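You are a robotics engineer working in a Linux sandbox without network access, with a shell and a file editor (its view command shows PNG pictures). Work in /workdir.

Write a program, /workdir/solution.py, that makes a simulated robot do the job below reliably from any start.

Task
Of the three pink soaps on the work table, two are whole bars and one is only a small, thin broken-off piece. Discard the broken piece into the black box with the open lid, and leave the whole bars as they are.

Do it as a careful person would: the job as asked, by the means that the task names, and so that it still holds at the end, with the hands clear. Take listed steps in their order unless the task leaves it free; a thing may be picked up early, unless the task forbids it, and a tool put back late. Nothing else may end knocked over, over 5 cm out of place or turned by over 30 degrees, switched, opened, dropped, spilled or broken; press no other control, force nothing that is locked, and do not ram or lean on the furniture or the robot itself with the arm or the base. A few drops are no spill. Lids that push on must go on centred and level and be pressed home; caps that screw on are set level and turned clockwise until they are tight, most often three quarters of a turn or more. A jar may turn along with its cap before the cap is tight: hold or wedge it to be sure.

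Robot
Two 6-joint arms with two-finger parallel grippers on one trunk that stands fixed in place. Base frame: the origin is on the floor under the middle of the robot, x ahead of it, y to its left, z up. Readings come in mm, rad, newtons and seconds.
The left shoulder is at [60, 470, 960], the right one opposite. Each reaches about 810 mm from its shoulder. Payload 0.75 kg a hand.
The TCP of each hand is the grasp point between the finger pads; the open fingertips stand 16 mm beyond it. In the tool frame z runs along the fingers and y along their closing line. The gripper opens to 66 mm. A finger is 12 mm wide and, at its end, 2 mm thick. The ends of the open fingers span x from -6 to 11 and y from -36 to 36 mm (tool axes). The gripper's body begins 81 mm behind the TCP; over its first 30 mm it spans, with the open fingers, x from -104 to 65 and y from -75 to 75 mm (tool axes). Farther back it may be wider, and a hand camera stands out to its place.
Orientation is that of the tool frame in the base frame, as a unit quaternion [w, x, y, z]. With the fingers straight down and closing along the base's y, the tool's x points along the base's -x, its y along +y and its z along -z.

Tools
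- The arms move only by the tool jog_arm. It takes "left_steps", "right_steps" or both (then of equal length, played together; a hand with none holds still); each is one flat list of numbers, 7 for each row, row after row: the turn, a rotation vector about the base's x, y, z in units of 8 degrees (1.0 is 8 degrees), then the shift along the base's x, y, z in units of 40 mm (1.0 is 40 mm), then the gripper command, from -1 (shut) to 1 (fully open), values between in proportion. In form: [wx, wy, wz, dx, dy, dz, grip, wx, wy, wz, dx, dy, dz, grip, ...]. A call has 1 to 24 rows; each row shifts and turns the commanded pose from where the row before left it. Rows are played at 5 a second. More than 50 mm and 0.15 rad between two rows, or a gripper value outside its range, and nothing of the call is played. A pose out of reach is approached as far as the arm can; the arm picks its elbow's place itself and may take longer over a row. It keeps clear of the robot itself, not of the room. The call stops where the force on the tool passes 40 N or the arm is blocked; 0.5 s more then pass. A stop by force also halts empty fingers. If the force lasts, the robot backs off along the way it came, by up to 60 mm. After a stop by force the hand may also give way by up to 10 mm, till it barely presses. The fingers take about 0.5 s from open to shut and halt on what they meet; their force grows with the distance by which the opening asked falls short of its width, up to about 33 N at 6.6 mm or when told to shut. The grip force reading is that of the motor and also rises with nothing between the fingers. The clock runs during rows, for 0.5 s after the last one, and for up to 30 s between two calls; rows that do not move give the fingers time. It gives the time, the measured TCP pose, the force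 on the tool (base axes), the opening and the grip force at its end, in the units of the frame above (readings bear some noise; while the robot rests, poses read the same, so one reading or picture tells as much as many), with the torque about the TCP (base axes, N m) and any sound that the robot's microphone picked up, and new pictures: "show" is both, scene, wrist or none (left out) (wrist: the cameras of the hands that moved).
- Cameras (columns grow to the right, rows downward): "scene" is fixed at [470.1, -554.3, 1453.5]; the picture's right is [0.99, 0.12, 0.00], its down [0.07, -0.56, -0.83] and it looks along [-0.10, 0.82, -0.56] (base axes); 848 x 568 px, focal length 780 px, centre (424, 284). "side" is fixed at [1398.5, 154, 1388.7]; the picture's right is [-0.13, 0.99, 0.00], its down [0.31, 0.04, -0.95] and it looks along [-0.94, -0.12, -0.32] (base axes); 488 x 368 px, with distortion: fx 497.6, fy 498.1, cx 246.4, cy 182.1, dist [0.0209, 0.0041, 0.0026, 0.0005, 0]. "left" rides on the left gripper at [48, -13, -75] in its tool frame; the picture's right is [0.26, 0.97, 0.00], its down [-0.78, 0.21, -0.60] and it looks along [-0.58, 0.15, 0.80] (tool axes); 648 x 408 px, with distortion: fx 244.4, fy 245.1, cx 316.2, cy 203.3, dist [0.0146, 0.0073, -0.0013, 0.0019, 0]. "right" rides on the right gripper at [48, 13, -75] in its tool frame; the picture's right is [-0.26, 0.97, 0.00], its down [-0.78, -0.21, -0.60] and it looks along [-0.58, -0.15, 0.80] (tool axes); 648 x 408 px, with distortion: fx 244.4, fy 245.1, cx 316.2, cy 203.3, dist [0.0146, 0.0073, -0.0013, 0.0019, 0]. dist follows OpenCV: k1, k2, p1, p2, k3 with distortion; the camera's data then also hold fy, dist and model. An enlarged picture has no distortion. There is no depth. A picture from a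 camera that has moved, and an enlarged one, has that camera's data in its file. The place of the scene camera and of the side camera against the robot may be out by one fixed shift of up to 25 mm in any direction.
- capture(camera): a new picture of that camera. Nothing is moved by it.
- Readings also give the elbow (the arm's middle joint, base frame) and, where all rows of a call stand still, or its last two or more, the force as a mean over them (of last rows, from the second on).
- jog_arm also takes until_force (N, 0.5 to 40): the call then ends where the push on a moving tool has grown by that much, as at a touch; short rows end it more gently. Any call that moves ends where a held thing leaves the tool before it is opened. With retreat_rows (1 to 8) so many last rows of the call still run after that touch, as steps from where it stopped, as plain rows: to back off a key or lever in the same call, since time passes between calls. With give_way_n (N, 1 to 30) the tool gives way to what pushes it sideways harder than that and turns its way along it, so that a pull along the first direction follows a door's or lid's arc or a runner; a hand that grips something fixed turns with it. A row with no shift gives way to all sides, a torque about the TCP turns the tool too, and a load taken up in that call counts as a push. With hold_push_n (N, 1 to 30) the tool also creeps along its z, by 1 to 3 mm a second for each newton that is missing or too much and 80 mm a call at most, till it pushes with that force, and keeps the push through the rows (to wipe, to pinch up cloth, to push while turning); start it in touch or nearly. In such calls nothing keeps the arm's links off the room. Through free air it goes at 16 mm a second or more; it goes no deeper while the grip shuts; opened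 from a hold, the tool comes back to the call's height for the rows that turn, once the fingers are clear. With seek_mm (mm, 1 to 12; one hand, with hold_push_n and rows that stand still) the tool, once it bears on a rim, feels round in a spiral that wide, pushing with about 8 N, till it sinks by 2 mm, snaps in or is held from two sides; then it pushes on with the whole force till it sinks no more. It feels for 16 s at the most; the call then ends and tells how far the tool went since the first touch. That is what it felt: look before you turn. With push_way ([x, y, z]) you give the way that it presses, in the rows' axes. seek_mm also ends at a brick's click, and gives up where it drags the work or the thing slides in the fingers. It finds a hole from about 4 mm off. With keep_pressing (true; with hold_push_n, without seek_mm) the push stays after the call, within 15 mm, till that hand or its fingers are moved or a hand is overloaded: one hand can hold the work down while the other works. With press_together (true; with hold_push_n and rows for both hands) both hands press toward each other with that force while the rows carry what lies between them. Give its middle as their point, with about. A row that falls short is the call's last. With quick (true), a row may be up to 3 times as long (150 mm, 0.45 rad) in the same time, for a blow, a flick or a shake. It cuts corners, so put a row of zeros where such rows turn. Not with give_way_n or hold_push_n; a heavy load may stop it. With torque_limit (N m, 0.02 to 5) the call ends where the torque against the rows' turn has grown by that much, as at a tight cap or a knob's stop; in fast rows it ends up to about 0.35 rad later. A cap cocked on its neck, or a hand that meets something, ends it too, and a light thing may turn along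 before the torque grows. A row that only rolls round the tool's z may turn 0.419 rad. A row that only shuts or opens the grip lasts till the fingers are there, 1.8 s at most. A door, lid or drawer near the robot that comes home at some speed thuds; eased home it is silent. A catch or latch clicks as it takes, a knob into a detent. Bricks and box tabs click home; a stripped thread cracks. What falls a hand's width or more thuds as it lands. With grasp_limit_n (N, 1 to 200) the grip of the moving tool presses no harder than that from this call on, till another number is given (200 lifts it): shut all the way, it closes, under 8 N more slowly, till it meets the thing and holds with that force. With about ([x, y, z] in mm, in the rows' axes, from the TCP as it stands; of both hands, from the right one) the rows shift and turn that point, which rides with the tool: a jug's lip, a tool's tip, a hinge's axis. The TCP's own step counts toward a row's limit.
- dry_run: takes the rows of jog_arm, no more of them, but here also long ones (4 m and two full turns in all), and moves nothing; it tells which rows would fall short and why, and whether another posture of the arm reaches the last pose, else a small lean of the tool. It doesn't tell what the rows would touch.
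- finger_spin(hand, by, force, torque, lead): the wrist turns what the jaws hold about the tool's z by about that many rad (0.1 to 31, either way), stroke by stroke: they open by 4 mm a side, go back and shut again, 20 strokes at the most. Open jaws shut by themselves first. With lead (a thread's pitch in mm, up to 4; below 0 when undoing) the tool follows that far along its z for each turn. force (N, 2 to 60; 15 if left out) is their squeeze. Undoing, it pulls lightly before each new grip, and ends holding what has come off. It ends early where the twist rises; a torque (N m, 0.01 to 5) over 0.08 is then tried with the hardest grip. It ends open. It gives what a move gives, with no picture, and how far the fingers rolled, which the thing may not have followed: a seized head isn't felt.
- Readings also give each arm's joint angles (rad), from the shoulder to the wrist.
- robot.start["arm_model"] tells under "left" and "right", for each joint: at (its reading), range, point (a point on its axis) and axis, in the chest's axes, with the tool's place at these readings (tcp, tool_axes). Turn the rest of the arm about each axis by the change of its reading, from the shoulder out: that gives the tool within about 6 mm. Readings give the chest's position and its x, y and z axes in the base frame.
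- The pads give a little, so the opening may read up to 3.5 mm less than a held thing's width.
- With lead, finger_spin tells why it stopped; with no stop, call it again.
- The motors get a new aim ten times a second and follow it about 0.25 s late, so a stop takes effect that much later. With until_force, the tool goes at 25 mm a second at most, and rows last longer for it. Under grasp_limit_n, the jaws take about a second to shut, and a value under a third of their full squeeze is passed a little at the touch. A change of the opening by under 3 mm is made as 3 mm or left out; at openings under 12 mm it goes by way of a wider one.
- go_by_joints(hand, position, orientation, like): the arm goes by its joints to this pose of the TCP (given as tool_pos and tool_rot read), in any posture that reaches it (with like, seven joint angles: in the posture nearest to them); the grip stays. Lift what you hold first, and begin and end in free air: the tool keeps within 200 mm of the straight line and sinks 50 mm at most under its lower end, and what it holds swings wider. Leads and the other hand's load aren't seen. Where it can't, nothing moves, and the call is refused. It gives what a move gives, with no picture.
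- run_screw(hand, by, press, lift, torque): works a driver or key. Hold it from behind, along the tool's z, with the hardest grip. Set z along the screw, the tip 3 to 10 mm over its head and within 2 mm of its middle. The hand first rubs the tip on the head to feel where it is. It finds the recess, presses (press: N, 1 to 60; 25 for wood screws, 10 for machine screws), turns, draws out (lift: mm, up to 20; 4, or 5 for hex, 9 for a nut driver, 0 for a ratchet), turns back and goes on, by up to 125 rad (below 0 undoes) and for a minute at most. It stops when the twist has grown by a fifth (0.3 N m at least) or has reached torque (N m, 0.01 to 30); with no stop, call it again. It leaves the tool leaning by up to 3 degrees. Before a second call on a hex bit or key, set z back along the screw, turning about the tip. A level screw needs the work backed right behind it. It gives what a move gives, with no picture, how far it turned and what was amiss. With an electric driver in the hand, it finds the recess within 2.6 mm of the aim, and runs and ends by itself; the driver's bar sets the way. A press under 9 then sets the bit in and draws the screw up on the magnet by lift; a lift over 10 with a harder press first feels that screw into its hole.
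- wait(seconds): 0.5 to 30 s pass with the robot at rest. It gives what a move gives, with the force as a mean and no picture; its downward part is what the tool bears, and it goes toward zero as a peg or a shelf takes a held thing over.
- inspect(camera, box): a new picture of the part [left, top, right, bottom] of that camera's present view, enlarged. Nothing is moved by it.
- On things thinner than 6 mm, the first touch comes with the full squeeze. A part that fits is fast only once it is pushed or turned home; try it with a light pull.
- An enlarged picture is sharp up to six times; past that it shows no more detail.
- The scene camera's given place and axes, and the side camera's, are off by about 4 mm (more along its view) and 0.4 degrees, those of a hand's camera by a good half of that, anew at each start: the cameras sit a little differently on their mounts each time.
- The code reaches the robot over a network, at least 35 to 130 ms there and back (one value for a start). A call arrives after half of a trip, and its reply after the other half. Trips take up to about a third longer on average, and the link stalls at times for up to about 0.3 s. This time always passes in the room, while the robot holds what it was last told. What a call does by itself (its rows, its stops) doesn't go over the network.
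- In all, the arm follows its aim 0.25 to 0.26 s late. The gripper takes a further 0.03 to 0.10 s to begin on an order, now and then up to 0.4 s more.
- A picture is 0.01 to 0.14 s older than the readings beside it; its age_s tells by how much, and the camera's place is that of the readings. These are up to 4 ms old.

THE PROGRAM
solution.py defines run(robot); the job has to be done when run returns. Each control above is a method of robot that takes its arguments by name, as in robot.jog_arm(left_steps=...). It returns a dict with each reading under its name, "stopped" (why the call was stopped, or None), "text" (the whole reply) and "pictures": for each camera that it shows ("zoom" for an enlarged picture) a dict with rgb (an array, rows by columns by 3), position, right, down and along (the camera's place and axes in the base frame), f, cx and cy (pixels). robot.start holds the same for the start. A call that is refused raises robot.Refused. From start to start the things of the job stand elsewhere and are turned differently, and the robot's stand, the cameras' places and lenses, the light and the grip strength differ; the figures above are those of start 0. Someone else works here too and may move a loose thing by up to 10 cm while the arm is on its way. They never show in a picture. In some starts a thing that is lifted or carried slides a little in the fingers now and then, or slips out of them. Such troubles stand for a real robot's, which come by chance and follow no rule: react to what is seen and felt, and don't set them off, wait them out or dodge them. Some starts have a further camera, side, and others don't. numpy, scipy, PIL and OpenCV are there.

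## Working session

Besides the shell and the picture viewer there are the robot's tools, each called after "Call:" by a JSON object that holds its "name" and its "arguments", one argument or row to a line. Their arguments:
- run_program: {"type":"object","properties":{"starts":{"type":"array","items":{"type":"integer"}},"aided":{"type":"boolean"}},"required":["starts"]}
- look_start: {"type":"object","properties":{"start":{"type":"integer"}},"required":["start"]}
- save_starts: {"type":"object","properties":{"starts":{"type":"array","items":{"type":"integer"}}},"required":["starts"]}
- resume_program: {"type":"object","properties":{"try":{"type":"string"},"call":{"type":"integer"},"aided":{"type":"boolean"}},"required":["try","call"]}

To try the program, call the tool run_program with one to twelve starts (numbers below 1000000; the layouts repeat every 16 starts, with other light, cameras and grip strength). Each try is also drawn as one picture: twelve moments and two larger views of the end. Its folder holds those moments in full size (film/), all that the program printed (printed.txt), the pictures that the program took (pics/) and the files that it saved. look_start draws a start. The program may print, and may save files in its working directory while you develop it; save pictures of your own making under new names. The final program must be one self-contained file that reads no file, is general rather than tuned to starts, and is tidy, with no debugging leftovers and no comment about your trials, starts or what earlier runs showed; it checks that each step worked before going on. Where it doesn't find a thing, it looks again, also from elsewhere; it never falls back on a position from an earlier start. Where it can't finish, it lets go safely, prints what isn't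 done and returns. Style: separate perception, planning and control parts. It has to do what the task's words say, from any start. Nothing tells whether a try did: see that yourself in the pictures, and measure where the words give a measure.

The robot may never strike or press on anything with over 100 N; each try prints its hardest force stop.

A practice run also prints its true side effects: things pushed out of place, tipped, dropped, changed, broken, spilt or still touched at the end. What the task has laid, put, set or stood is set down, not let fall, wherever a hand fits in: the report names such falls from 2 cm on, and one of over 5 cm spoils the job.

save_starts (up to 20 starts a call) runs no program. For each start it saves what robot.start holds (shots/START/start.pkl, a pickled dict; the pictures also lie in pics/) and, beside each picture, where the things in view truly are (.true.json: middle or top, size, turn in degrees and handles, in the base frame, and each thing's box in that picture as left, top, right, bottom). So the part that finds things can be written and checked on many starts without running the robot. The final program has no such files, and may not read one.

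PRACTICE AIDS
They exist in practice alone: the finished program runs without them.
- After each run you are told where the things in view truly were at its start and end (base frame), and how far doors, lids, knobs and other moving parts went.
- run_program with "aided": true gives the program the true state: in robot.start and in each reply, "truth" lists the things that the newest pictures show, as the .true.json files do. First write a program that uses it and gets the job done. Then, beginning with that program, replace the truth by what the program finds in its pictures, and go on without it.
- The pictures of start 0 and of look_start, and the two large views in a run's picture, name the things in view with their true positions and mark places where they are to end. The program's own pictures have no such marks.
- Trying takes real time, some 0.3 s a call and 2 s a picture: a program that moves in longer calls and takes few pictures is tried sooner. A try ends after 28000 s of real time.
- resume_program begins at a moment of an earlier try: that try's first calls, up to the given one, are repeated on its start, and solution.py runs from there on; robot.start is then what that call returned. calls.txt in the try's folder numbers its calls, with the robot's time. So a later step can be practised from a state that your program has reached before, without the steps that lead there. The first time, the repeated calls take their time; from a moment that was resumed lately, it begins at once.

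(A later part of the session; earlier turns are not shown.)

View /workdir/dev/v.png

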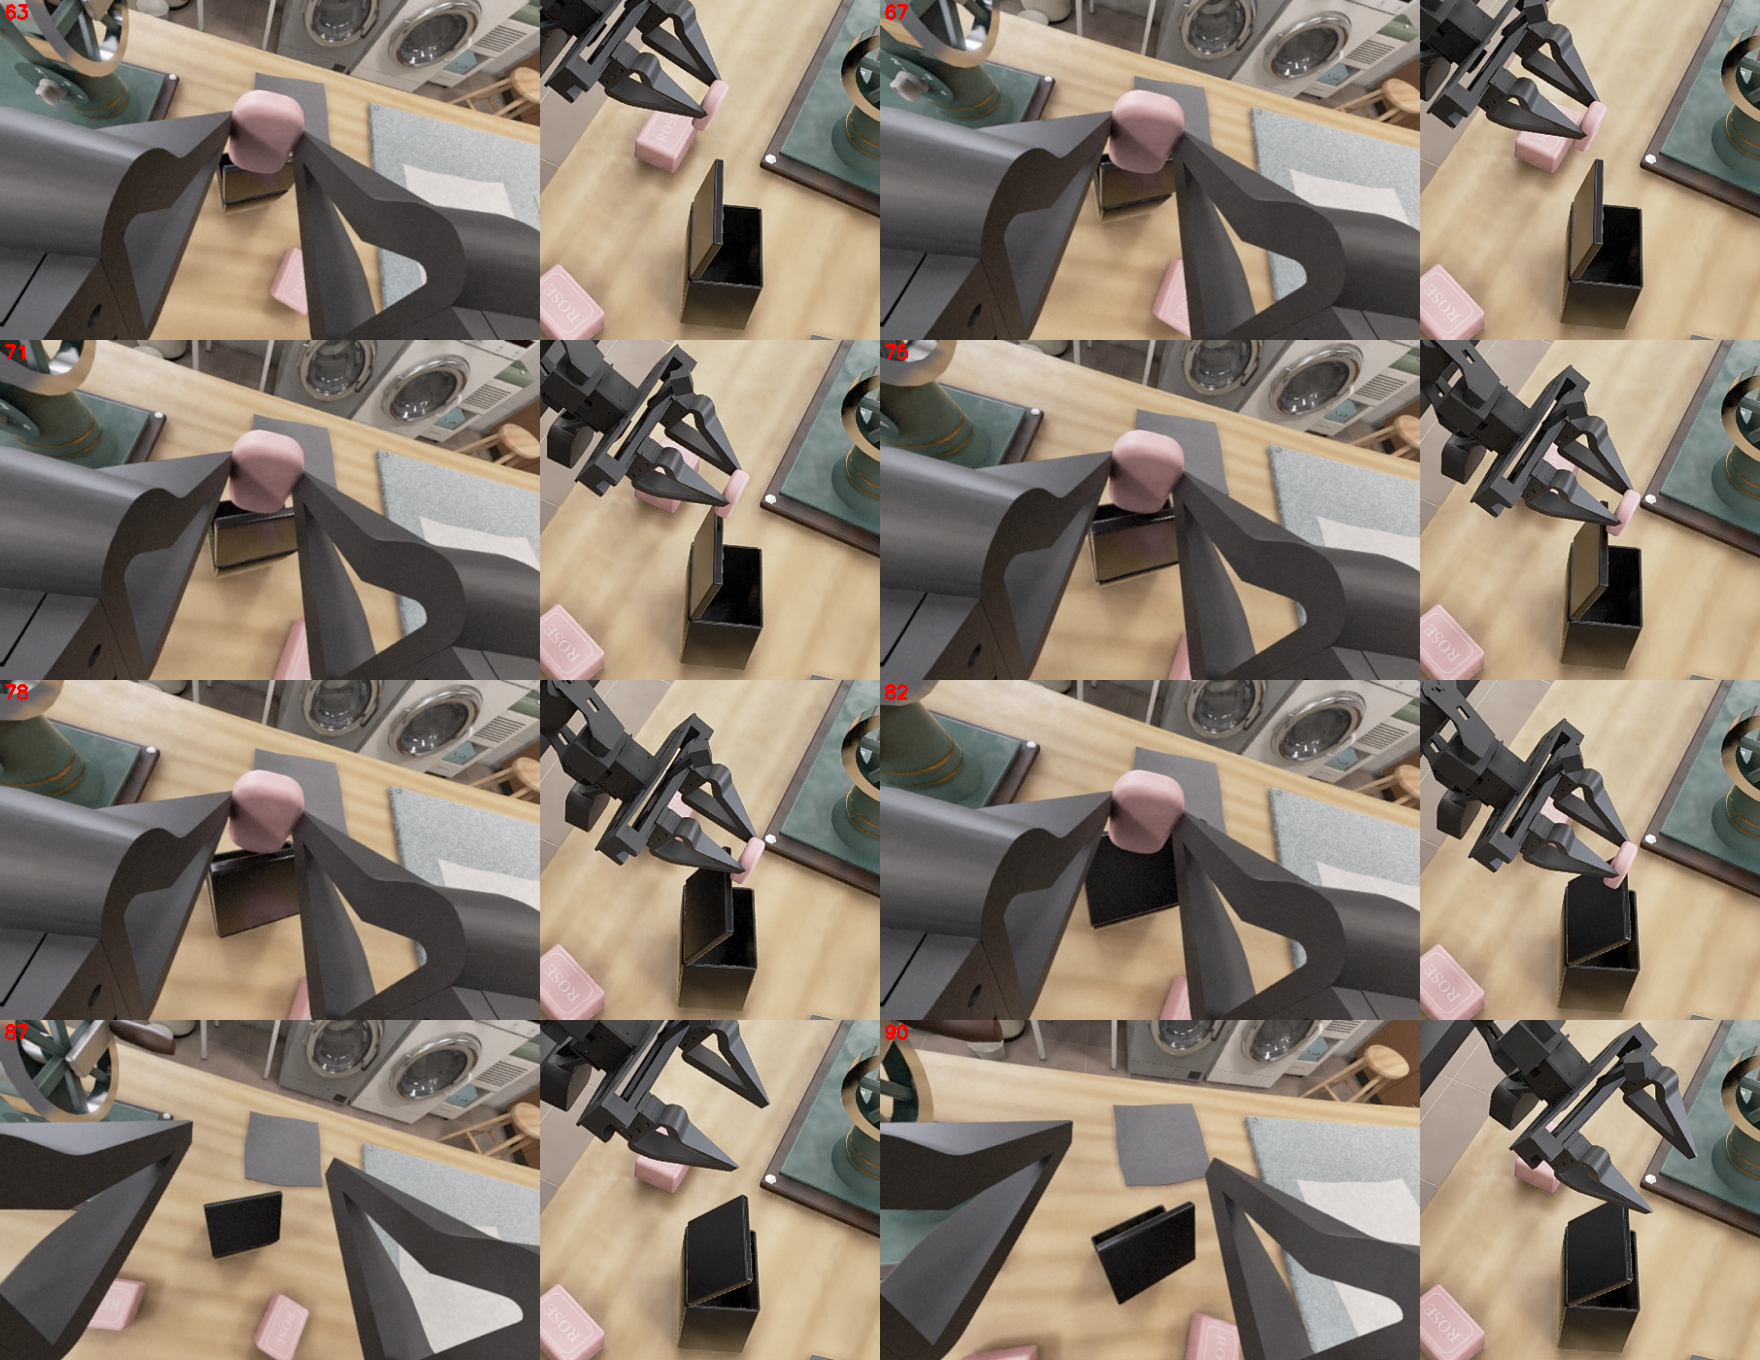

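```bash
cd /workdir && ls && ls runs | tail -30 && wc -l src/*.py && cat src/a_geom.py
```

```text
__pycache__
dev
pics
runs
shots
solution.py
src
start0
016_start67284
016_start79029
016_start83350
016_start96743
017_start67284
017_start96743
018_start110400
018_start123457
018_start138210
018_start141395
018_start156788
018_start162741
018_start177014
018_start189223
018_start193448
018_start204617
018_start218730
018_start225931
019_start312012
019_start327453
019_start341118
019_start356671
019_start402020
019_start417733
019_start438862
019_start455007
019_start513393
019_start604418
019_start731145
019_start888884
  263 src/a_geom.py
  589 src/b_perc.py
  332 src/c_plan.py
  101 src/d_ctrl.py
  270 src/e_job.py
 1555 total
"""Pick the broken-off piece of soap from the work table and discard it into the open black box.

Parts of this file: geometry (sizes of the things and of the hand), perception (outlines of
known shapes fitted to the pictures), planning (reach and clearance), control (moves that are
corrected by what the hand camera sees) and the job itself.  Lengths are in mm, angles in rad.
"""
import itertools
from collections import Counter
from copy import copy
from dataclasses import dataclass, replace

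import cv2
import numpy as np
from scipy.linalg import block_diag
from scipy.spatial.transform import Rotation

# ======================================================================================
# Geometry
# ======================================================================================

TABLE_Z = 840.0
UP = np.array([0.0, 0.0, 1.0])
HANDS = ("left", "right")
RNG = np.random.default_rng(0)


def other_hand(hand):
    return HANDS[1 - HANDS.index(hand)]


def turn(rotvec):
    return Rotation.from_rotvec(rotvec).as_matrix()


def rotvec_of(matrix):
    return Rotation.from_matrix(matrix).as_rotvec()


def unit(v):
    return v / np.linalg.norm(v, axis=-1, keepdims=True)


def ramp(value, zero, one):
    return np.clip((value - zero) / (one - zero), 0.0, 1.0)


@dataclass(frozen=True)
class Pose:
    """A frame: its origin p and its axes as the columns of R.  Both may be stacks."""
    p: np.ndarray
    R: np.ndarray

    def __getitem__(self, index):
        return Pose(self.p[index], self.R[index])

    def apply(self, points):
        return points @ np.swapaxes(self.R, -1, -2) + self.p[..., None, :]

    def local(self, points):
        return (points - self.p) @ self.R

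    def shifted(self, shift):
        return Pose(self.p + shift, self.R)

    def backed(self, distance):
        """The pose drawn back along its own z."""
        return self.shifted(-distance * self.R[..., 2])

    def then(self, inner):
        """A pose that is given in this frame, in the outer frame."""
        return Pose(self.p + self.R @ inner.p, self.R @ inner.R)

    def inverse(self):
        return Pose(-self.p @ self.R, self.R.T)

    def relative(self, other):
        """Another pose in this frame."""
        return self.inverse().then(other)

    def step_to(self, other):
        """The shift and the turn, as six numbers in the outer frame, that lead to another pose."""
        return np.concatenate([other.p - self.p, rotvec_of(other.R @ np.swapaxes(self.R, -1, -2))], axis=-1)

    def stepped(self, step):
        return Pose(self.p + step[..., :3], turn(step[..., 3:]) @ self.R)

    def line_to(self, other):
        """Poses along the straight way to another pose."""
        return self.stepped(np.linspace(0, 1, 200)[:, None] * self.step_to(other))


@dataclass(frozen=True)
class Block:
    """An oriented cuboid."""
    centre: np.ndarray
    half: np.ndarray
    R: np.ndarray

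    @staticmethod
    def spanning(xs, ys, zs):
        low, high = np.array([xs, ys, zs], float).T
        return Block((low + high) / 2, (high - low) / 2, np.eye(3))

    def placed(self, pose):
        return Block(pose.p + pose.R @ self.centre, self.half, pose.R @ self.R)

    def corners(self):
        return self.centre + (np.array(list(itertools.product((-1, 1), repeat=3))) * self.half) @ self.R.T

    def distance(self, points):
        """Signed distance of points from the surface."""
        q = np.abs((points - self.centre) @ self.R) - self.half
        return np.linalg.norm(np.maximum(q, 0), axis=-1) + np.minimum(q.max(axis=-1), 0)

    def crossing(self, origin, rays):
        """Where rays enter and leave, the axis of the face that they enter, and the cosine against it."""
        origin, rays = (origin - self.centre) @ self.R, rays @ self.R + 1e-12
        near, far = ((sign * np.sign(rays) * self.half - origin) / rays for sign in (-1, 1))
        face = near.argmax(axis=-1)
        return near.max(axis=-1), far.min(axis=-1), face, np.abs(np.take_along_axis(rays, face[..., None], -1))[..., 0]


def rounded_slab(size, corner, edge):
    """Vertices of a slab that stands on z = 0, with round corners and round upper and lower edges."""
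    vertices = []
    for rise, inset in ((0, 1), (0.3, 0.3), (1, 0)):
        for angle in np.radians([0, 30, 60, 90]):
            radius = corner - inset * edge
            x = size[0] / 2 - corner + radius * np.cos(angle)
            y = size[1] / 2 - corner + radius * np.sin(angle)
            vertices += itertools.product((-x, x), (-y, y), (rise * edge, size[2] - rise * edge))
    return np.unique(np.round(vertices, 3), axis=0)


@dataclass(frozen=True, eq=False)
class Shape:
    """A kind of thing in its own frame, whose origin lies on the table."""
    name: str
    colour: str        # the colour map in which it stands out
    hulls: tuple       # vertices of the convex parts that make its outline
    blocks: tuple      # what the hand has to keep clear of
    core: np.ndarray   # a point well inside it
    yaws: np.ndarray   # the turns at which it is looked for


def soap_shape(name, size, corner, edge):
    x, y, z = size
    return Shape(name, "pink", (rounded_slab(size, corner, edge),),
                 (Block.spanning((-x / 2, x / 2), (-y / 2, y / 2), (0, z)),),
                 np.array([0, 0, z / 2]), np.radians(np.arange(0, 180, 15)))


PIECE_SIZE = np.array([46.0, 31.0, 14.0])
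PIECE_CORNER, PIECE_EDGE = 12.0, 3.5      # the radii by which it is rounded
PIECE = soap_shape("piece", PIECE_SIZE, PIECE_CORNER, PIECE_EDGE)
HELD_PIECE = replace(PIECE, colour="held")
BAR = soap_shape("bar", (76.0, 54.0, 36.0), 5.0, 5.0)

# The box has its hinge on its +y side; the open lid leans a little over the mouth.
BOX_SIZE = np.array([88.0, 70.0, 102.0])
BOX_WALL = 3.0
BOX_MOUTH = BOX_SIZE[:2] / 2 - BOX_WALL      # half its length and width
BOX_BODY = Block.spanning((-44, 44), (-35, 35), (0, 102))
BOX_LID = Block.spanning((-44, 44), (-68.5, 1.5), (-9, 1)).placed(
    Pose(np.array([0, 32.7, 111.0]), turn([-np.radians(80), 0, 0])))
LID_FACE = ((102, 109, 178), (32, 24, 12))      # heights, and the y of the lid's inner face at them
BOX_WALLS = (Block.spanning((-44, -41), (-35, 35), (0, 102)), Block.spanning((41, 44), (-35, 35), (0, 102)),
             Block.spanning((-44, 44), (-35, -32), (0, 102)), Block.spanning((-44, 44), (32, 35), (0, 102)))
BOX = Shape("box", "dark", (rounded_slab(BOX_SIZE, 2.0, 1.0), BOX_LID.corners()), BOX_WALLS + (BOX_LID,),
            np.array([0, 0, 60.0]), np.radians(np.arange(0, 360, 12)))

# The sewing machine, from the point under its wheel: only ever an obstacle.
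MACHINE = Shape("machine", "machine",
                (Block.spanning((-109, 105), (-28, 390), (0, 12)).corners(),
                 rounded_slab((70, 70, 226), 34.0, 10.0) + (0, 55, 5)),
                (Block.spanning((-110, 110), (-35, 400), (0, 24)), Block.spanning((-58, 45), (12, 100), (0, 240)),
                 Block.spanning((-66, 66), (-18, 12), (134, 266)), Block.spanning((40, 70), (-85, 0), (185, 215)),
                 Block.spanning((-45, 45), (55, 400), (0, 290))),
                np.array([-70, 15, 22.0]), np.radians([-5, 0, 5]))

# The hand in the tool frame.  A finger's rows: z, x from, x to, and y from, y to outside its pad.
FINGERTIP = 16.0
FULL_OPENING = 66.0
LINK_RADIUS = 42.0
FINGER_SECTIONS = np.array([[16, -5, 8, 0, 2], [-10, -13, 15, 2, 15], [-35, -22, 21, 4, 25],
                            [-55, -30, 30, 6, 28], [-64, -28, 28, 7, 28], [-76, -21, 21, 7, 28]], float)
HAND_BLOCKS = (Block.spanning((-22, 24), (-77, 77), (-107, -76)),
               Block.spanning((-116, -62), (-26, 26), (-143, -98)),
               Block.spanning((-62, 33), (-32, 32), (-180, -90)))
HAND_CAMERA = {"left": Block.spanning((24, 66), (-26, -2), (-97, -72)),
               "right": Block.spanning((24, 66), (2, 26), (-97, -72))}


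def finger_points(opening, side, sections=FINGER_SECTIONS):
    return np.array([(x, side * (opening / 2 + y), z) for z, x0, x1, y0, y1 in sections
                     for x in (x0, x1) for y in (y0, y1)])


def tool_pose(reading, hand):
    w, x, y, z = reading[hand + "_tool_rot"]
    return Pose(np.array(reading[hand + "_tool_pos"], float), Rotation.from_quat([x, y, z, w]).as_matrix())


class Kinematics:
    """One arm.  Its joints: waist, upper arm and forearm from the vertical, forearm roll, wrist bend, spin."""

    def __init__(self, start, hand):
        model = start["arm_model"][hand]
        points = np.array(model["point"]) @ np.array(start["chest axes"]) + start["chest position"]
        self.shoulder = points[1]
        self.upper, self.fore = (np.linalg.norm(points[b] - points[a]) for a, b in ((1, 3), (3, 5)))
        self.tool = np.linalg.norm(np.array(model["tcp"]) - model["point"][5])
        upper_arm, outward = points[3] - points[1], unit((points[5] - points[1])[:2])
        crank = np.arctan2(upper_arm[:2] @ outward, upper_arm[2]) - model["at"][1]
        ranges = np.array(model["range"])
        self.low = np.array([ranges[0, 0], ranges[1, 0] + crank, 0, ranges[4, 0], 0.15, ranges[6, 0]])
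        self.high = np.array([ranges[0, 1], ranges[1, 1] + crank, np.pi, ranges[4, 1], ranges[5, 1], ranges[6, 1]])

    def wrist(self, pose):
        return pose.p - self.tool * pose.R[..., 2]

    def stretch(self, pose):
        """How far the wrist is from the shoulder, as a share of the straight arm."""
        return np.linalg.norm(self.wrist(pose) - self.shoulder, axis=-1) / (self.upper + self.fore)

    def joints(self, pose):
        x, y, z = np.moveaxis(self.wrist(pose) - self.shoulder, -1, 0)
        span, slope = np.sqrt(x * x + y * y + z * z), np.arctan2(np.hypot(x, y), z)

        def corner(near, far):
            return np.arccos(np.clip((span ** 2 + near ** 2 - far ** 2) / (2 * span * near), -1, 1))

        waist, fore = np.arctan2(y, x), slope + corner(self.fore, self.upper)
        W = np.swapaxes(self._turns("ZY", waist, fore), -1, -2) @ pose.R
        return np.stack([waist, slope - corner(self.upper, self.fore), fore,
                         np.arctan2(W[..., 1, 2], W[..., 0, 2]), np.arccos(np.clip(W[..., 2, 2], -1, 1)),
                         np.arctan2(W[..., 2, 1], -W[..., 2, 0])], axis=-1)

    @staticmethod
    def _turns(axes, *angles):
        return Rotation.from_euler(axes, np.stack(angles, axis=-1)).as_matrix()

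    def elbow(self, q):
        return self.shoulder + self.upper * self._turns("ZY", q[..., 0], q[..., 1])[..., 2]

    def pose(self, q):
        forearm = self._turns("ZY", q[..., 0], q[..., 2])
        R = forearm @ self._turns("ZYZ", q[..., 3], q[..., 4], q[..., 5])
        return Pose(self.elbow(q) + self.fore * forearm[..., 2] + self.tool * R[..., 2], R)

    def slack(self, q):
        """The angle left to the nearest end of a joint's travel."""
        return np.minimum(q - self.low, self.high - q).min(axis=-1)

    def jacobian(self, pose):
        """Shift (rows 0 to 2) and turn (rows 3 to 5) of the tool for a turn of each joint."""
        q, wrist = self.joints(pose), self.wrist(pose)
        elbow, across = self.elbow(q), np.array([-np.sin(q[0]), np.cos(q[0]), 0])
        forearm, fingers = unit(wrist - elbow), pose.R[:, 2]
        axes = np.array([UP, across, across, forearm, unit(np.cross(forearm, fingers)), fingers])
        pivots = np.array([self.shoulder, self.shoulder, elbow, wrist, wrist, wrist])
        return np.vstack([np.cross(axes, pose.p - pivots).T, axes.T])
```

```bash
cd /workdir && cat src/c_plan.py
```

```text
# ======================================================================================
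# Planning
# ======================================================================================

IMPOSSIBLE = 100.0      # the cost from which a plan is not used
TIP_HEIGHT = 1.5        # of the fingertips over the table in a grasp
STANDOFF = 70.0         # from how far a plan's pose is approached in a straight line
RELEASE_GAP = 12.0      # by how much the fingers open to let go
HANDOVER_COST = 4.0
STAND = Block.spanning((-250, 190), (-620, 620), (700, 920))
UNSEEN = Block.spanning((470, 900), (-600, 600), (TABLE_Z, TABLE_Z + 290))


def leaning(azimuth, tilt, slope):
    """Orientations with the fingers tilted from straight down toward the azimuth and their closing line sloped."""
    return Rotation.from_euler("ZYX", np.stack([azimuth, np.pi - tilt, slope], axis=-1)).as_matrix()


def skin(block, spacing=20.0):
    """Points all over a block's surface."""
    axes = [np.linspace(-1, 1, int(np.ceil(2 * half / spacing)) + 1) for half in block.half]
    grid = np.array(list(itertools.product(*axes)))
    return block.centre + (grid[np.abs(grid).max(axis=1) == 1] * block.half) @ block.R.T


@dataclass(frozen=True)
class Gripper:
    """A hand with its fingers so far open, and the pose in the tool frame of the piece that it holds."""
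    hand: str
    opening: float
    load: Pose = None

    @property
    def load_centre(self):
        return self.load.p + self.load.R @ PIECE.core

    def opened(self):
        return replace(self, opening=self.opening + RELEASE_GAP)

    def closed_on(self, piece):
        """The gripper once it has shut on a piece at this pose in the tool frame: the pads centre and align it."""
        axis = np.abs(piece.R[1, :2]).argmax()
        R = turn(np.cross(piece.R[:, axis] * np.sign(piece.R[1, axis]), (0, 1, 0))) @ piece.R
        centre = (piece.p + piece.R @ PIECE.core) * (1, 0, 1)
        return Gripper(self.hand, PIECE_SIZE[axis], Pose(centre - R @ PIECE.core, R))

    def spheres(self):
        """Centres in the tool frame and radii of spheres that stand for the hand and its load."""
        levels = np.linspace(FINGERTIP, FINGER_SECTIONS[-1, 0], 14)
        sections = np.array([np.interp(-levels, -FINGER_SECTIONS[:, 0], column) for column in FINGER_SECTIONS.T]).T
        corners = np.vstack([finger_points(self.opening, side, sections) for side in (-1, 1)]).reshape(-1, 4, 3)
        fingers = np.vstack([corners.reshape(-1, 3), corners[:, 1::2].mean(axis=1)])
        body = np.vstack([skin(block) for block in HAND_BLOCKS + (HAND_CAMERA[self.hand],)])
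        load = self.load.apply(PIECE.hulls[0][::2]) if self.load else np.zeros((0, 3))
        return (np.vstack([fingers, body, load]),
                np.r_[2 * ramp(fingers[:, 2], 0, -40), np.full(len(body), 9.0), np.zeros(len(load))])


@dataclass(frozen=True)
class Plan:
    """A pose of the tool, in the frame of the thing that it is aimed at (if any), and the way out from it."""
    cost: float
    gripper: Gripper
    target: Thing
    tool: Pose
    rise: float = 0.0

    def pose(self, back=0.0):
        pose = self.target.pose.then(self.tool) if self.target else self.tool
        return pose.shifted(back * way_out(pose, self.rise))

    def carrying(self, gripper):
        """The same plan for a load that has moved in the fingers: the piece's middle stays where it was."""
        shift = self.tool.R @ (self.gripper.load_centre - gripper.load_centre)
        return replace(self, gripper=gripper, tool=self.tool.shifted(shift))


def way_out(poses, rise):
    """The direction in which a hand withdraws: back along its fingers, and upward by that share."""
    return unit(rise * UP - poses.R[..., 2])


def cheapest(plans):
    return min(plans, key=lambda plan: plan.cost)


def minimise(cost, low, high, count, refined):
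    """The best parameters between two bounds and their cost, by random search that narrows down."""
    low, high = np.array(low, float), np.array(high, float)
    tries = np.vstack([(low + high) / 2, RNG.uniform(low, high, (count, len(low)))])
    costs = cost(tries)
    for scale, kept in ((0.1, 16), (0.07, 12), (0.05, 8), (0.03, 5), (0.02, 3), (0.01, 2)):
        keep = np.argsort(costs)[:kept]
        near = tries[RNG.choice(keep, refined)] + scale * (high - low) * RNG.standard_normal((refined, len(low)))
        near = np.clip(near, low, high)
        tries, costs = np.vstack([tries[keep], near]), np.r_[costs[keep], cost(near)]
    return tries[[costs.argmin()]], float(costs.min())


def shortfall(value, enough, least):
    """A cost that is 0 while there is enough, 1 at the least that will do, and impossible beyond."""
    share = np.maximum((value - enough) / (least - enough), 0)
    return np.where(share > 1, IMPOSSIBLE * share, share ** 2)


class Planner:
    """Chooses poses of the hands, as they truly are to stand, within reach and clear of everything."""

    def __init__(self, world):
        self.world = world
        self.failed = []      # hands and poses that did not work, and are shunned

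    def strain(self, hand, poses):
        """The cost of being near the end of the arm's reach or of a joint's travel."""
        arm, (shift, angles) = self.world.arms[hand], self.world.joint_errors(hand)
        poses = poses.shifted(-shift)
        return (2 * shortfall(arm.stretch(poses), 0.88, 0.975)
                + shortfall(arm.slack(arm.joints(poses) - angles), 0.35, 0.06))

    def clearance(self, gripper, poses, working=False):
        """The least distance of the hand and the forearm from the things, for a stack of poses.

        A working hand may come up to the piece, and with its fingers and its load down to the table.
        """
        arm, (centres, radii) = self.world.arms[gripper.hand], gripper.spheres()
        wrists, elbows = arm.wrist(poses), arm.elbow(arm.joints(poses))
        forearm = wrists[:, None] + np.linspace(0, 1, 8)[:, None] * (elbows - wrists)[:, None]
        points = np.concatenate([poses.apply(centres), forearm], axis=1)
        radii = np.r_[radii, np.full(8, LINK_RADIUS)]
        gaps = np.minimum((points[..., 2] - TABLE_Z - radii + 40 * (radii < 5) * working).min(axis=1), 40)
        things = self.world.things
        obstacles = [(block, 8 * (name == "machine")) for name, thing in things.items()
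                     if name != "piece" or not (working or gripper.load) for block in thing.blocks()]
        obstacles += [(STAND, 0)] + [(UNSEEN, 0)] * ("box" not in things)
        low, high = points.min(axis=1) - 50, points.max(axis=1) + 50
        for block, margin in obstacles:
            corners = block.corners()
            near = ((high > corners.min(axis=0)) & (low < corners.max(axis=0))).all(axis=1)
            gaps[near] = np.minimum(gaps[near], (block.distance(points[near]) - radii).min(axis=1) - margin)
        return gaps

    def overhang(self, gripper, poses):
        """The cost of holding the piece nearer to the robot than any thing stands, where the table may end."""
        edge = min((thing.p[0] for thing in self.world.things.values()), default=SEARCH_X[0])
        return (np.maximum(edge - poses.p[..., 0], 0) / 25) ** 2 * bool(gripper.load)

    def approach_cost(self, gripper, poses, costs=0.0, rise=0.0, least=1.0):
        """Add the cost of reach and clearance, at these poses and on the straight way in to them."""
        out = STANDOFF * way_out(poses, rise)
        costs = costs + self.strain(gripper.hand, poses) + 0.3 * self.strain(gripper.hand, poses.shifted(out))
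        for hand, pose in self.failed:
            if hand == gripper.hand:
                costs += 1.5 * np.exp(-((pose.step_to(poses) / np.repeat([80, 0.4], 3)) ** 2).sum(axis=1))
        for share, weight in ((0, 3), (1, 1), (0.5, 0.5), (0.2, 0.5)):
            live = costs < IMPOSSIBLE
            costs[~live] += 50 * IMPOSSIBLE
            if live.any():
                gaps = self.clearance(gripper, poses.shifted(share * out)[live], working=True)
                costs[live] += weight * shortfall(gaps, least + 11 + 8 * share, least + 4 * share)
        return costs

    @staticmethod
    def _grasp_poses(piece, quarter, x):
        """Tool poses round a piece for rows of: tilt, skew, slope of the closing line, shift along the piece."""
        tilt, skew, slope, along = x.T
        R = leaning(piece.yaw + quarter * np.pi / 2 + skew, tilt, slope)
        poses = Pose(piece.core + along[:, None] * np.cross(R[..., 1], UP) - 1.5 * R[..., 0], R)
        tips = np.vstack([finger_points(PIECE_SIZE[1 - quarter % 2], side, FINGER_SECTIONS[:2]) for side in (-1, 1)])
        lowest = poses.apply(tips)[..., 2].min(axis=1)
        return poses.backed(((piece.p[2] + TIP_HEIGHT - lowest) / -R[:, 2, 2])[:, None])

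    @staticmethod
    def _bite(piece, quarter, poses):
        """How far both fingertips reach onto the flat of the piece's sides.  Its round corners squeeze out."""
        fingers, across = poses.R[..., 2], 1 - quarter % 2
        flat = PIECE_SIZE / 2 - (PIECE_CORNER, PIECE_CORNER, PIECE_EDGE)
        flat[across] = -PIECE_SIZE[across] / 2
        return FINGERTIP - ((piece.core - poses.p) * fingers).sum(axis=1) + np.abs(fingers @ piece.pose.R) @ flat

    def grasp(self, hand, piece):
        """The best grasp of a piece that lies there: across its width if that can be done, else along it."""
        plans = []
        for quarter in range(4):
            for room, price in ((20, 0.0), (12, 0.8)):
                gripper = Gripper(hand, PIECE_SIZE[1 - quarter % 2] + room)

                def cost(x):
                    poses = self._grasp_poses(piece, quarter, x)
                    awkward = ((x / (0.7, 0.17, 0.1, 6)) ** 2).sum(axis=1)
                    shallow = (np.maximum(7.5 - self._bite(piece, quarter, poses), 0) / 2) ** 2
                    return self.approach_cost(gripper, poses, awkward + shallow)

                x, value = minimise(cost, (-0.6, -0.2, -0.14, -6), (0.9, 0.2, 0.14, 6), 100, 16)
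                tool = piece.pose.relative(self._grasp_poses(piece, quarter, x)[0])
                plans.append(Plan(value + price + 0.7 * (quarter % 2), gripper, piece, tool))
                if value < 0.8:
                    break
        return cheapest(plans)

    def fall_room(self, pieces):
        """How much room the piece has on every side if it falls into the box from these poses."""
        outline = self.world.things["box"].pose.local(pieces.apply(PIECE.hulls[0][::2]))
        room = (BOX_MOUTH - np.abs(outline[..., :2])).min(axis=-1)
        return np.minimum(room, np.interp(outline[..., 2], *LID_FACE) - outline[..., 1]).min(axis=-1)

    def release(self, gripper):
        """The best pose from which to let the piece into the box: low, well over the mouth, the box in sight."""
        box, rise = self.world.things["box"], 0.6
        outward = box.p - self.world.arms[gripper.hand].shoulder
        view = self.world.views[gripper.hand]
        marks = box.pose.apply(np.vstack([BOX_BODY.corners(), BOX_LID.corners()[::2]]))

        def poses(x):
            R = leaning(np.arctan2(outward[1], outward[0]) + x[:, 0], x[:, 1], x[:, 2])
            return Pose(box.pose.apply(x[:, 3:] + BOX_SIZE * UP) - R @ gripper.load_centre, R)

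        def cost(x):
            tools = poses(x)
            costs = (2 * shortfall(self.fall_room(tools.then(gripper.load)), 14, 4) + (x[:, 2] / 0.3) ** 2
                     + (x[:, 5] + 10) / 30 + 0.3 * ramp(np.abs(x[:, 1]), 0.8, 1.6))
            live = costs + self.strain(gripper.hand, tools) < IMPOSSIBLE
            cameras = tools.shifted(STANDOFF / 2 * way_out(tools, rise))[live].then(view.mount.relative(view.read))
            costs[live] += 1.5 * ramp(view.shows(marks, cameras).mean(axis=1), 0.5, 0.0)
            return self.approach_cost(gripper.opened(), tools, costs, rise, 4.0)

        x, value = minimise(cost, (-3.6, -1.6, -0.4, -18, -18, -10), (3.6, 1.6, 0.4, 18, 2, 120), 30000, 300)
        return Plan(value, gripper, box, box.pose.relative(poses(x)[0]), rise)

    def set_down(self, gripper, taker):
        """The best free place, among the things on the table, at which to lay the piece for a hand to take."""
        places = np.array([thing.p[:2] for thing in self.world.things.values()], np.float32)
        area = cv2.convexHull(places)[:, 0]
        tool, waiting = gripper.load.inverse(), Gripper(taker, PIECE_SIZE[1] + 20)

        def poses(x):
            return Pose(np.c_[x[:, :2], np.full(len(x), TABLE_Z)], turn(x[:, 2:3] * UP))

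        def cost(x):
            pieces = poses(x)
            R = leaning(x[:, 2] + np.pi * (x[:, 4] > 0), x[:, 3], 0 * x[:, 3])
            takes = Pose(pieces.p + (FINGERTIP + 2) * UP, R)
            costs = (x[:, 3] / 0.7) ** 2 + IMPOSSIBLE * ~inside_polygon(area, x[:, :2])
            return self.approach_cost(waiting, takes, self.approach_cost(gripper.opened(), pieces.then(tool), costs))

        x, value = minimise(cost, (*area.min(axis=0), -3.3, -0.3, -1), (*area.max(axis=0), 3.3, 0.8, 1), 3000, 80)
        return Plan(value, gripper, None, poses(x)[0].then(tool))

    def choose(self):
        """The grasp to begin with, at the cost of the whole job, and its release (None: the other hand's)."""
        grasps = [self.grasp(hand, self.world.things["piece"]) for hand in HANDS]
        releases = [self.release(grasp.gripper.closed_on(grasp.tool.inverse())) for grasp in grasps]
        options = [(replace(grasp, cost=grasp.cost + release.cost), release)
                   for grasp, release in zip(grasps, releases)]
        first = cheapest(grasps)
        options.append((replace(first, cost=first.cost + HANDOVER_COST + cheapest(releases).cost), None))
        return min(options, key=lambda option: option[0].cost)

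    def still_good(self, plan):
        """Whether a plan can be carried out with the things where they are now seen."""
        pose = plan.pose()[None]
        gripper = plan.gripper.opened() if plan.gripper.load else plan.gripper
        shift = self.world.joint_errors(gripper.hand)[0]
        return (self.world.arms[gripper.hand].stretch(pose.shifted(-shift))[0] < 0.985
                and self.clearance(gripper, pose, working=True)[0] > 0
                and (not plan.rise or self.fall_room(pose.then(gripper.load))[0] > 2))

    def viewpoint(self, gripper, spots, here):
        """The cost and the pose from which a hand's camera sees most spots; high up while a tall thing is unknown."""
        hand, view = gripper.hand, self.world.views[gripper.hand]
        lowest = 110 if {"box", "machine"} <= set(self.world.things) else 310
        camera, middle = view.mount.relative(view.read), spots.mean(axis=0)
        reach = spots.std(axis=0) + (200, 200, 0)

        def poses(x):
            return Pose(x[:, :3], leaning(x[:, 3], x[:, 4], 0 * x[:, 4]))

        def cost(x):
            tools = poses(x)
            way = here.step_to(tools)
            costs = 0.3 * self.strain(hand, tools) + np.linalg.norm(way / np.repeat([600, 4], 3), axis=1)
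            costs += self.overhang(gripper, tools) + 2 * IMPOSSIBLE * (self.strain(hand, tools) > IMPOSSIBLE)
            live = costs < IMPOSSIBLE
            costs[live] += 6 * (1 - self.world.visible(hand, spots, tools[live].then(camera)).mean(axis=1))
            live &= costs <= np.sort(costs)[min(200, len(costs) - 1)]
            costs[~live] += IMPOSSIBLE
            costs[live] += shortfall(self.clearance(gripper, tools[live]), 35, 20)
            return costs

        x, value = minimise(cost, (*(middle - reach)[:2], TABLE_Z + lowest, -3.6, -1.1),
                            (*(middle + reach)[:2], TABLE_Z + 350, 3.6, 1.1), 8000, 150)
        return value, poses(x)[0]

    def escape(self, gripper, here):
        """The best pose to draw back to in a straight line from a tight place."""
        ends = [here.shifted(STANDOFF * way_out(here, rise)) for rise in (0.6, 0.0, 1.5, 6.0)]

        def cost(end):
            gaps = self.clearance(gripper, here.line_to(end)[20::35], working=True)
            return min(self.strain(gripper.hand, end[None])[0], 10) - np.sqrt(np.maximum(gaps, 0)).sum() \
                - 0.1 * min(end.p[2] - here.p[2], 50)

        return min(ends, key=cost)

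    def route(self, gripper, start, goal):
        """A smooth way between two poses as they are read, and whether it keeps clear."""
        arm, (shift, angles) = self.world.arms[gripper.hand], self.world.joint_errors(gripper.hand)
        first, last = arm.joints(start), arm.joints(goal)

        def ways(bulges, count, errors=0):
            t = np.linspace(0, 1, count)[:, None]
            line = arm.pose(first + t * (last - first) + errors)
            bows = 4 * t * (1 - t) * ((1 - t) * bulges[:, None, :3] + t * bulges[:, None, 3:])
            return Pose((line.p + bows).reshape(-1, 3), np.tile(line.R, (len(bulges), 1, 1)))

        def measure(bulges, count):
            true = ways(bulges, count, angles).shifted(shift)
            values = self.clearance(gripper, true), arm.stretch(ways(bulges, count)), self.overhang(gripper, true)
            return [value.reshape(-1, count) for value in values]

        def cost(bulges):
            gaps, stretch, overhang = measure(bulges, 16)
            return (((np.maximum(35 - gaps, 0) / 10) ** 3 + overhang).mean(axis=1)
                    + (bulges ** 2).sum(axis=1) / 100 ** 2 + 20 * (ramp(stretch, 0.96, 1.0) ** 2).sum(axis=1))

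        bulge = np.zeros((1, 6))
        if cost(bulge)[0] > 0.15:
            bulge = minimise(cost, (-130, -130, -40) * 2, (130, 130, 180) * 2, 80, 24)[0]
        gaps, stretch, _ = (values[0] for values in measure(bulge, 50))
        clear = gaps.min() > min(gaps[0] - 2, gaps[-1] - 2, 10) and stretch.max() < max(0.985, stretch[0] + 0.003)
        return ways(bulge, 200), clear
```

```bash
cd /workdir && cat src/e_job.py
```

```text
# ======================================================================================
# The job
# ======================================================================================

ROUNDS = 20
PATIENCE = 4      # how often the same setback is put up with
EMPTY = 6.0       # an opening under which shut fingers hold nothing
LOOKOUTS = {"left": Pose(np.array([270.0, 310, 1140]), leaning(-0.6, 0.25, 0.0)),
            "right": Pose(np.array([270.0, -310, 1140]), leaning(0.9, 0.25, 0.0))}


class Job:
    """Find the piece, pick it up, let it into the box and see it there; after a setback, go on from what is seen."""

    def __init__(self, robot):
        self.world = World(robot.start)
        self.planner = Planner(self.world)
        self.arms = Arms(robot, self.world)
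        self.fixed = [camera for camera in robot.start["pictures"] if camera not in HANDS]
        self.hand = None          # the hand that worked last
        self.held = None          # the gripper that holds the piece
        self.source = None        # the plan that lays the piece back where it was last taken from
        self.aimed = None         # the hand and the pose that are being approached
        self.looked = []          # the hands whose cameras took part in the last look
        self.parked = set()

    # ---- looking ----

    def on_table(self):
        return [name for name in SHAPES if not (self.held and name == "piece")]

    def take_in(self, pictures, thorough=False):
        views = {camera: self.world.view(camera, picture, self.arms.reading) for camera, picture in pictures.items()}
        if self.held:
            self.follow_load(views)
        self.world.observe(list(views.values()), self.on_table(), thorough)
        self.looked = [camera for camera in views if camera in HANDS]

    def follow_load(self, views):
        """See where the piece sits in the fingers, unless the box hides part of it, and leave it out of the views."""
        tool, view = self.arms.pose(self.held.hand), views[self.held.hand]
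        around = tool.then(self.held.load).apply(PIECE.core + 1.5 * (PIECE.hulls[0] - PIECE.core))
        if unblocked(view.frame.p[None], around, self.world.things.values()).all():
            self.held = replace(self.held, load=fit_load(view, self.held.load))
        for view in views.values():
            view.hide(tool.then(self.held.load).apply(PIECE.hulls[0]))

    def look(self, *cameras, thorough=False):
        pictures = self.arms.pictures(cameras)
        if self.lost_hold():
            raise Change("the piece slipped out of the fingers")
        self.take_in(pictures, thorough)

    def lost_hold(self):
        lost = self.held is not None and self.arms.opening(self.held.hand) < EMPTY
        if lost:
            self.held = None
        return lost

    def search(self, spots, found, tries):
        """Look at these spots from one place after another until found() holds."""
        for _ in range(tries):
            for hand in self.looked:
                spots = spots[~self.world.visible(hand, spots)[0]]
            if found() or not len(spots):
                break
            options = {hand: self.planner.viewpoint(self.gripper(hand), spots, self.arms.pose(hand))
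                       for hand in ([self.held.hand] if self.held else HANDS)}
            hand = min(options, key=lambda name: options[name][0])
            if options[hand][0] >= IMPOSSIBLE:
                break
            self.take_turn(hand)
            self.travel(hand, options[hand][1])
            self.look("scene", hand, thorough=True)
        return found()

    def survey(self, wanted):
        """Look over the table with every camera, and from further places while a wanted thing is missing."""
        world = self.world
        for hand in HANDS:
            if not self.gripper(hand).load:
                self.park(hand)
        self.look(*self.fixed, *HANDS, thorough=True)
        self.search(table_top(45), lambda: set(wanted) <= set(world.things), 4)
        if "box" in wanted and "box" in world.things:
            rim = box_floor(world.things["box"], 20) + BOX_SIZE * UP
            self.search(rim, lambda: "box" in world.things and world.things["box"].confirmed, 2)
        for name in ("box", "piece"):
            if name in wanted and name not in world.things:
                raise Setback(f"the {name} is nowhere to be seen")

    def seen_in_box(self):
        return "box" in self.world.things and any(self.world.pink_in_box(hand) > 200 for hand in self.looked)

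    def seen_on_table(self):
        return max(self.world.sight(camera, "piece") for camera in ("scene", *self.looked)) > CLEARLY

    def discarded(self):
        """Find the piece.  True if it lies in the box, False if on the table."""
        inside = False
        if self.hand:
            self.back_out(self.hand)
            self.arms.set_opening(self.hand, FULL_OPENING)
        if self.source:
            self.look("scene", self.hand, thorough=True)
            if "box" in self.world.things and not self.seen_on_table():
                inside = self.search(box_floor(self.world.things["box"], 10), self.seen_in_box, 3)
        self.survey([] if inside else self.on_table())
        return inside and not self.seen_on_table()

    # ---- moving ----

    def gripper(self, hand):
        return self.held if self.held and self.held.hand == hand else Gripper(hand, self.arms.opening(hand))

    def back_out(self, hand):
        """Draw a hand straight back if it is close to anything."""
        here = self.arms.pose(hand)
        if self.planner.clearance(self.gripper(hand), here[None])[0] < 18:
            goal = self.world.read_pose(hand, self.planner.escape(self.gripper(hand), here))
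            self.arms.follow(hand, self.arms.read(hand).line_to(goal), 2 * SLOW)

    def travel(self, hand, goal):
        self.parked.discard(hand)
        path, clear = self.planner.route(self.gripper(hand), self.arms.read(hand), self.world.read_pose(hand, goal))
        if not clear:
            raise Setback(f"the {hand} hand has no clear way")
        self.arms.follow(hand, path, CARRY if self.held else FAST)

    def park(self, hand):
        if hand not in self.parked:
            self.back_out(hand)
            self.travel(hand, LOOKOUTS[hand])
            self.parked.add(hand)

    def take_turn(self, hand):
        """Give one hand the room over the table."""
        self.park(other_hand(hand))
        self.back_out(hand)
        self.hand = hand

    def updated(self, plan):
        """The plan as it stands after the newest look, if its target is still there and there is still room."""
        if plan.target and plan.target not in self.world.things.values():
            raise Change(f"the {plan.target.shape.name} is no longer where it was")
        plan = plan.carrying(self.held) if self.held else plan
        if not self.planner.still_good(plan):
            raise Setback("there is less room than was planned for")
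        return plan

    def check_sight(self, plan, back):
        """The piece has to show in the hand's camera until the fingers come near, the box all the way in."""
        shape, hand = plan.target and plan.target.shape, plan.gripper.hand
        if shape is PIECE and back == STANDOFF and self.world.sight(hand, "piece") < FAINTLY:
            raise Setback("the hand's camera does not show the piece")
        if shape is BOX and self.world.sight(hand, "box") + self.world.sight("scene", "box") < FAINTLY:
            raise Setback("the cameras do not show the box")

    def approach(self, plan, tolerance):
        """Bring the hand to a plan's pose in stages, and correct it after each by what its camera shows.

        Where the table may stop the hand, it is led down little harder than it had to be in free air.
        """
        hand, plan = plan.gripper.hand, self.updated(plan)
        self.aimed = (hand, plan.pose())
        self.travel(hand, plan.pose(STANDOFF))
        moved, free_leads = True, []
        for back in (STANDOFF, 32, 12, 0, 0, 0):
            if moved:
                self.look("scene", hand)
                plan = self.updated(plan)
                self.check_sight(plan, back)
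            lead = 30.0 if back or plan.rise else max(free_leads) + 2.0
            moved = self.arms.settle(hand, plan.pose(back), tolerance + back / 14, lead)
            if back:
                free_leads.append(self.arms.downward_lead(hand))
            elif not moved:
                break
        if np.linalg.norm(plan.pose().p - self.arms.pose(hand).p) > 2.5 * tolerance:
            raise Setback(f"the {hand} hand did not get to its place")

    # ---- the steps ----

    def pick(self, grasp):
        hand = grasp.gripper.hand
        self.take_turn(hand)
        self.arms.set_opening(hand, grasp.gripper.opening)
        self.approach(grasp, 2.0)
        tool = self.arms.pose(hand)
        holding = grasp.gripper.closed_on(tool.relative(self.world.things["piece"].pose))
        self.arms.set_opening(hand, 0.0)
        if not 10 < self.arms.opening(hand) < PIECE_SIZE[0] + 3:
            self.arms.set_opening(hand, grasp.gripper.opening)
            raise Setback("the fingers did not close on the piece")
        self.held = replace(holding, opening=self.arms.opening(hand) + 1.5)
        self.source = Plan(0.0, self.held, None, tool)
        self.back_out(hand)
        self.look("scene", hand)

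    def let_go(self, plan):
        self.approach(plan, 2.5)
        hand, opening, self.held = self.held.hand, self.held.opened().opening, None
        self.arms.set_opening(hand, opening)

    def put_back(self):
        """Lay the piece down where it was taken from, or else on a free place."""
        plan = self.source.carrying(self.held)
        self.let_go(plan if self.planner.still_good(plan) else self.planner.set_down(self.held, self.hand))

    def work(self):
        """One round of the job.  Returns whether it is done."""
        if self.held:
            self.back_out(self.hand)
            self.survey(["box"])
            release = self.planner.release(self.held)
        elif self.discarded():
            return True
        else:
            grasp, release = self.planner.choose()
            if grasp.cost >= IMPOSSIBLE:
                raise Setback("no hand can get at both the piece and the box")
            self.pick(grasp)
        if not release or release.cost >= IMPOSSIBLE:
            release = self.planner.set_down(self.held, other_hand(self.hand))
        if release.cost >= IMPOSSIBLE:
            self.put_back()
            raise Setback("the hand can reach neither the box nor a place for the other hand")
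        self.let_go(release)
        return False

    def withdraw(self):
        """Lay the piece back if it is still held, and bring both hands clear.  Returns True."""
        if self.held:
            self.back_out(self.hand)
            self.put_back()
        for hand in HANDS:
            self.park(hand)
        return True

    def persist(self, step):
        """Repeat a step until it returns True or the same setback keeps coming.  Returns whether it did."""
        setbacks = Counter()
        for _ in range(ROUNDS):
            self.aimed = None
            try:
                if step():
                    return True
            except Setback as setback:
                print(f"Setback: {': '.join(setback.args)}.")
                if not self.lost_hold() and self.aimed and not isinstance(setback, Change):
                    self.planner.failed.append(self.aimed)
                setbacks[setback.args[0]] += 1
                if setbacks[setback.args[0]] == PATIENCE:
                    break
        return False

    def run(self):
        for camera in (*self.fixed, *HANDS):
            self.take_in({camera: self.arms.reading["pictures"][camera]})
        if self.persist(self.work):
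            print("Done: the broken piece lies in the box, and the hands are clear.")
            return
        clear = self.persist(self.withdraw)
        print("Not done: the broken piece was not seen in the box." + ("" if clear else " The hands are not clear."))


def run(robot):
    Job(robot).run()
```

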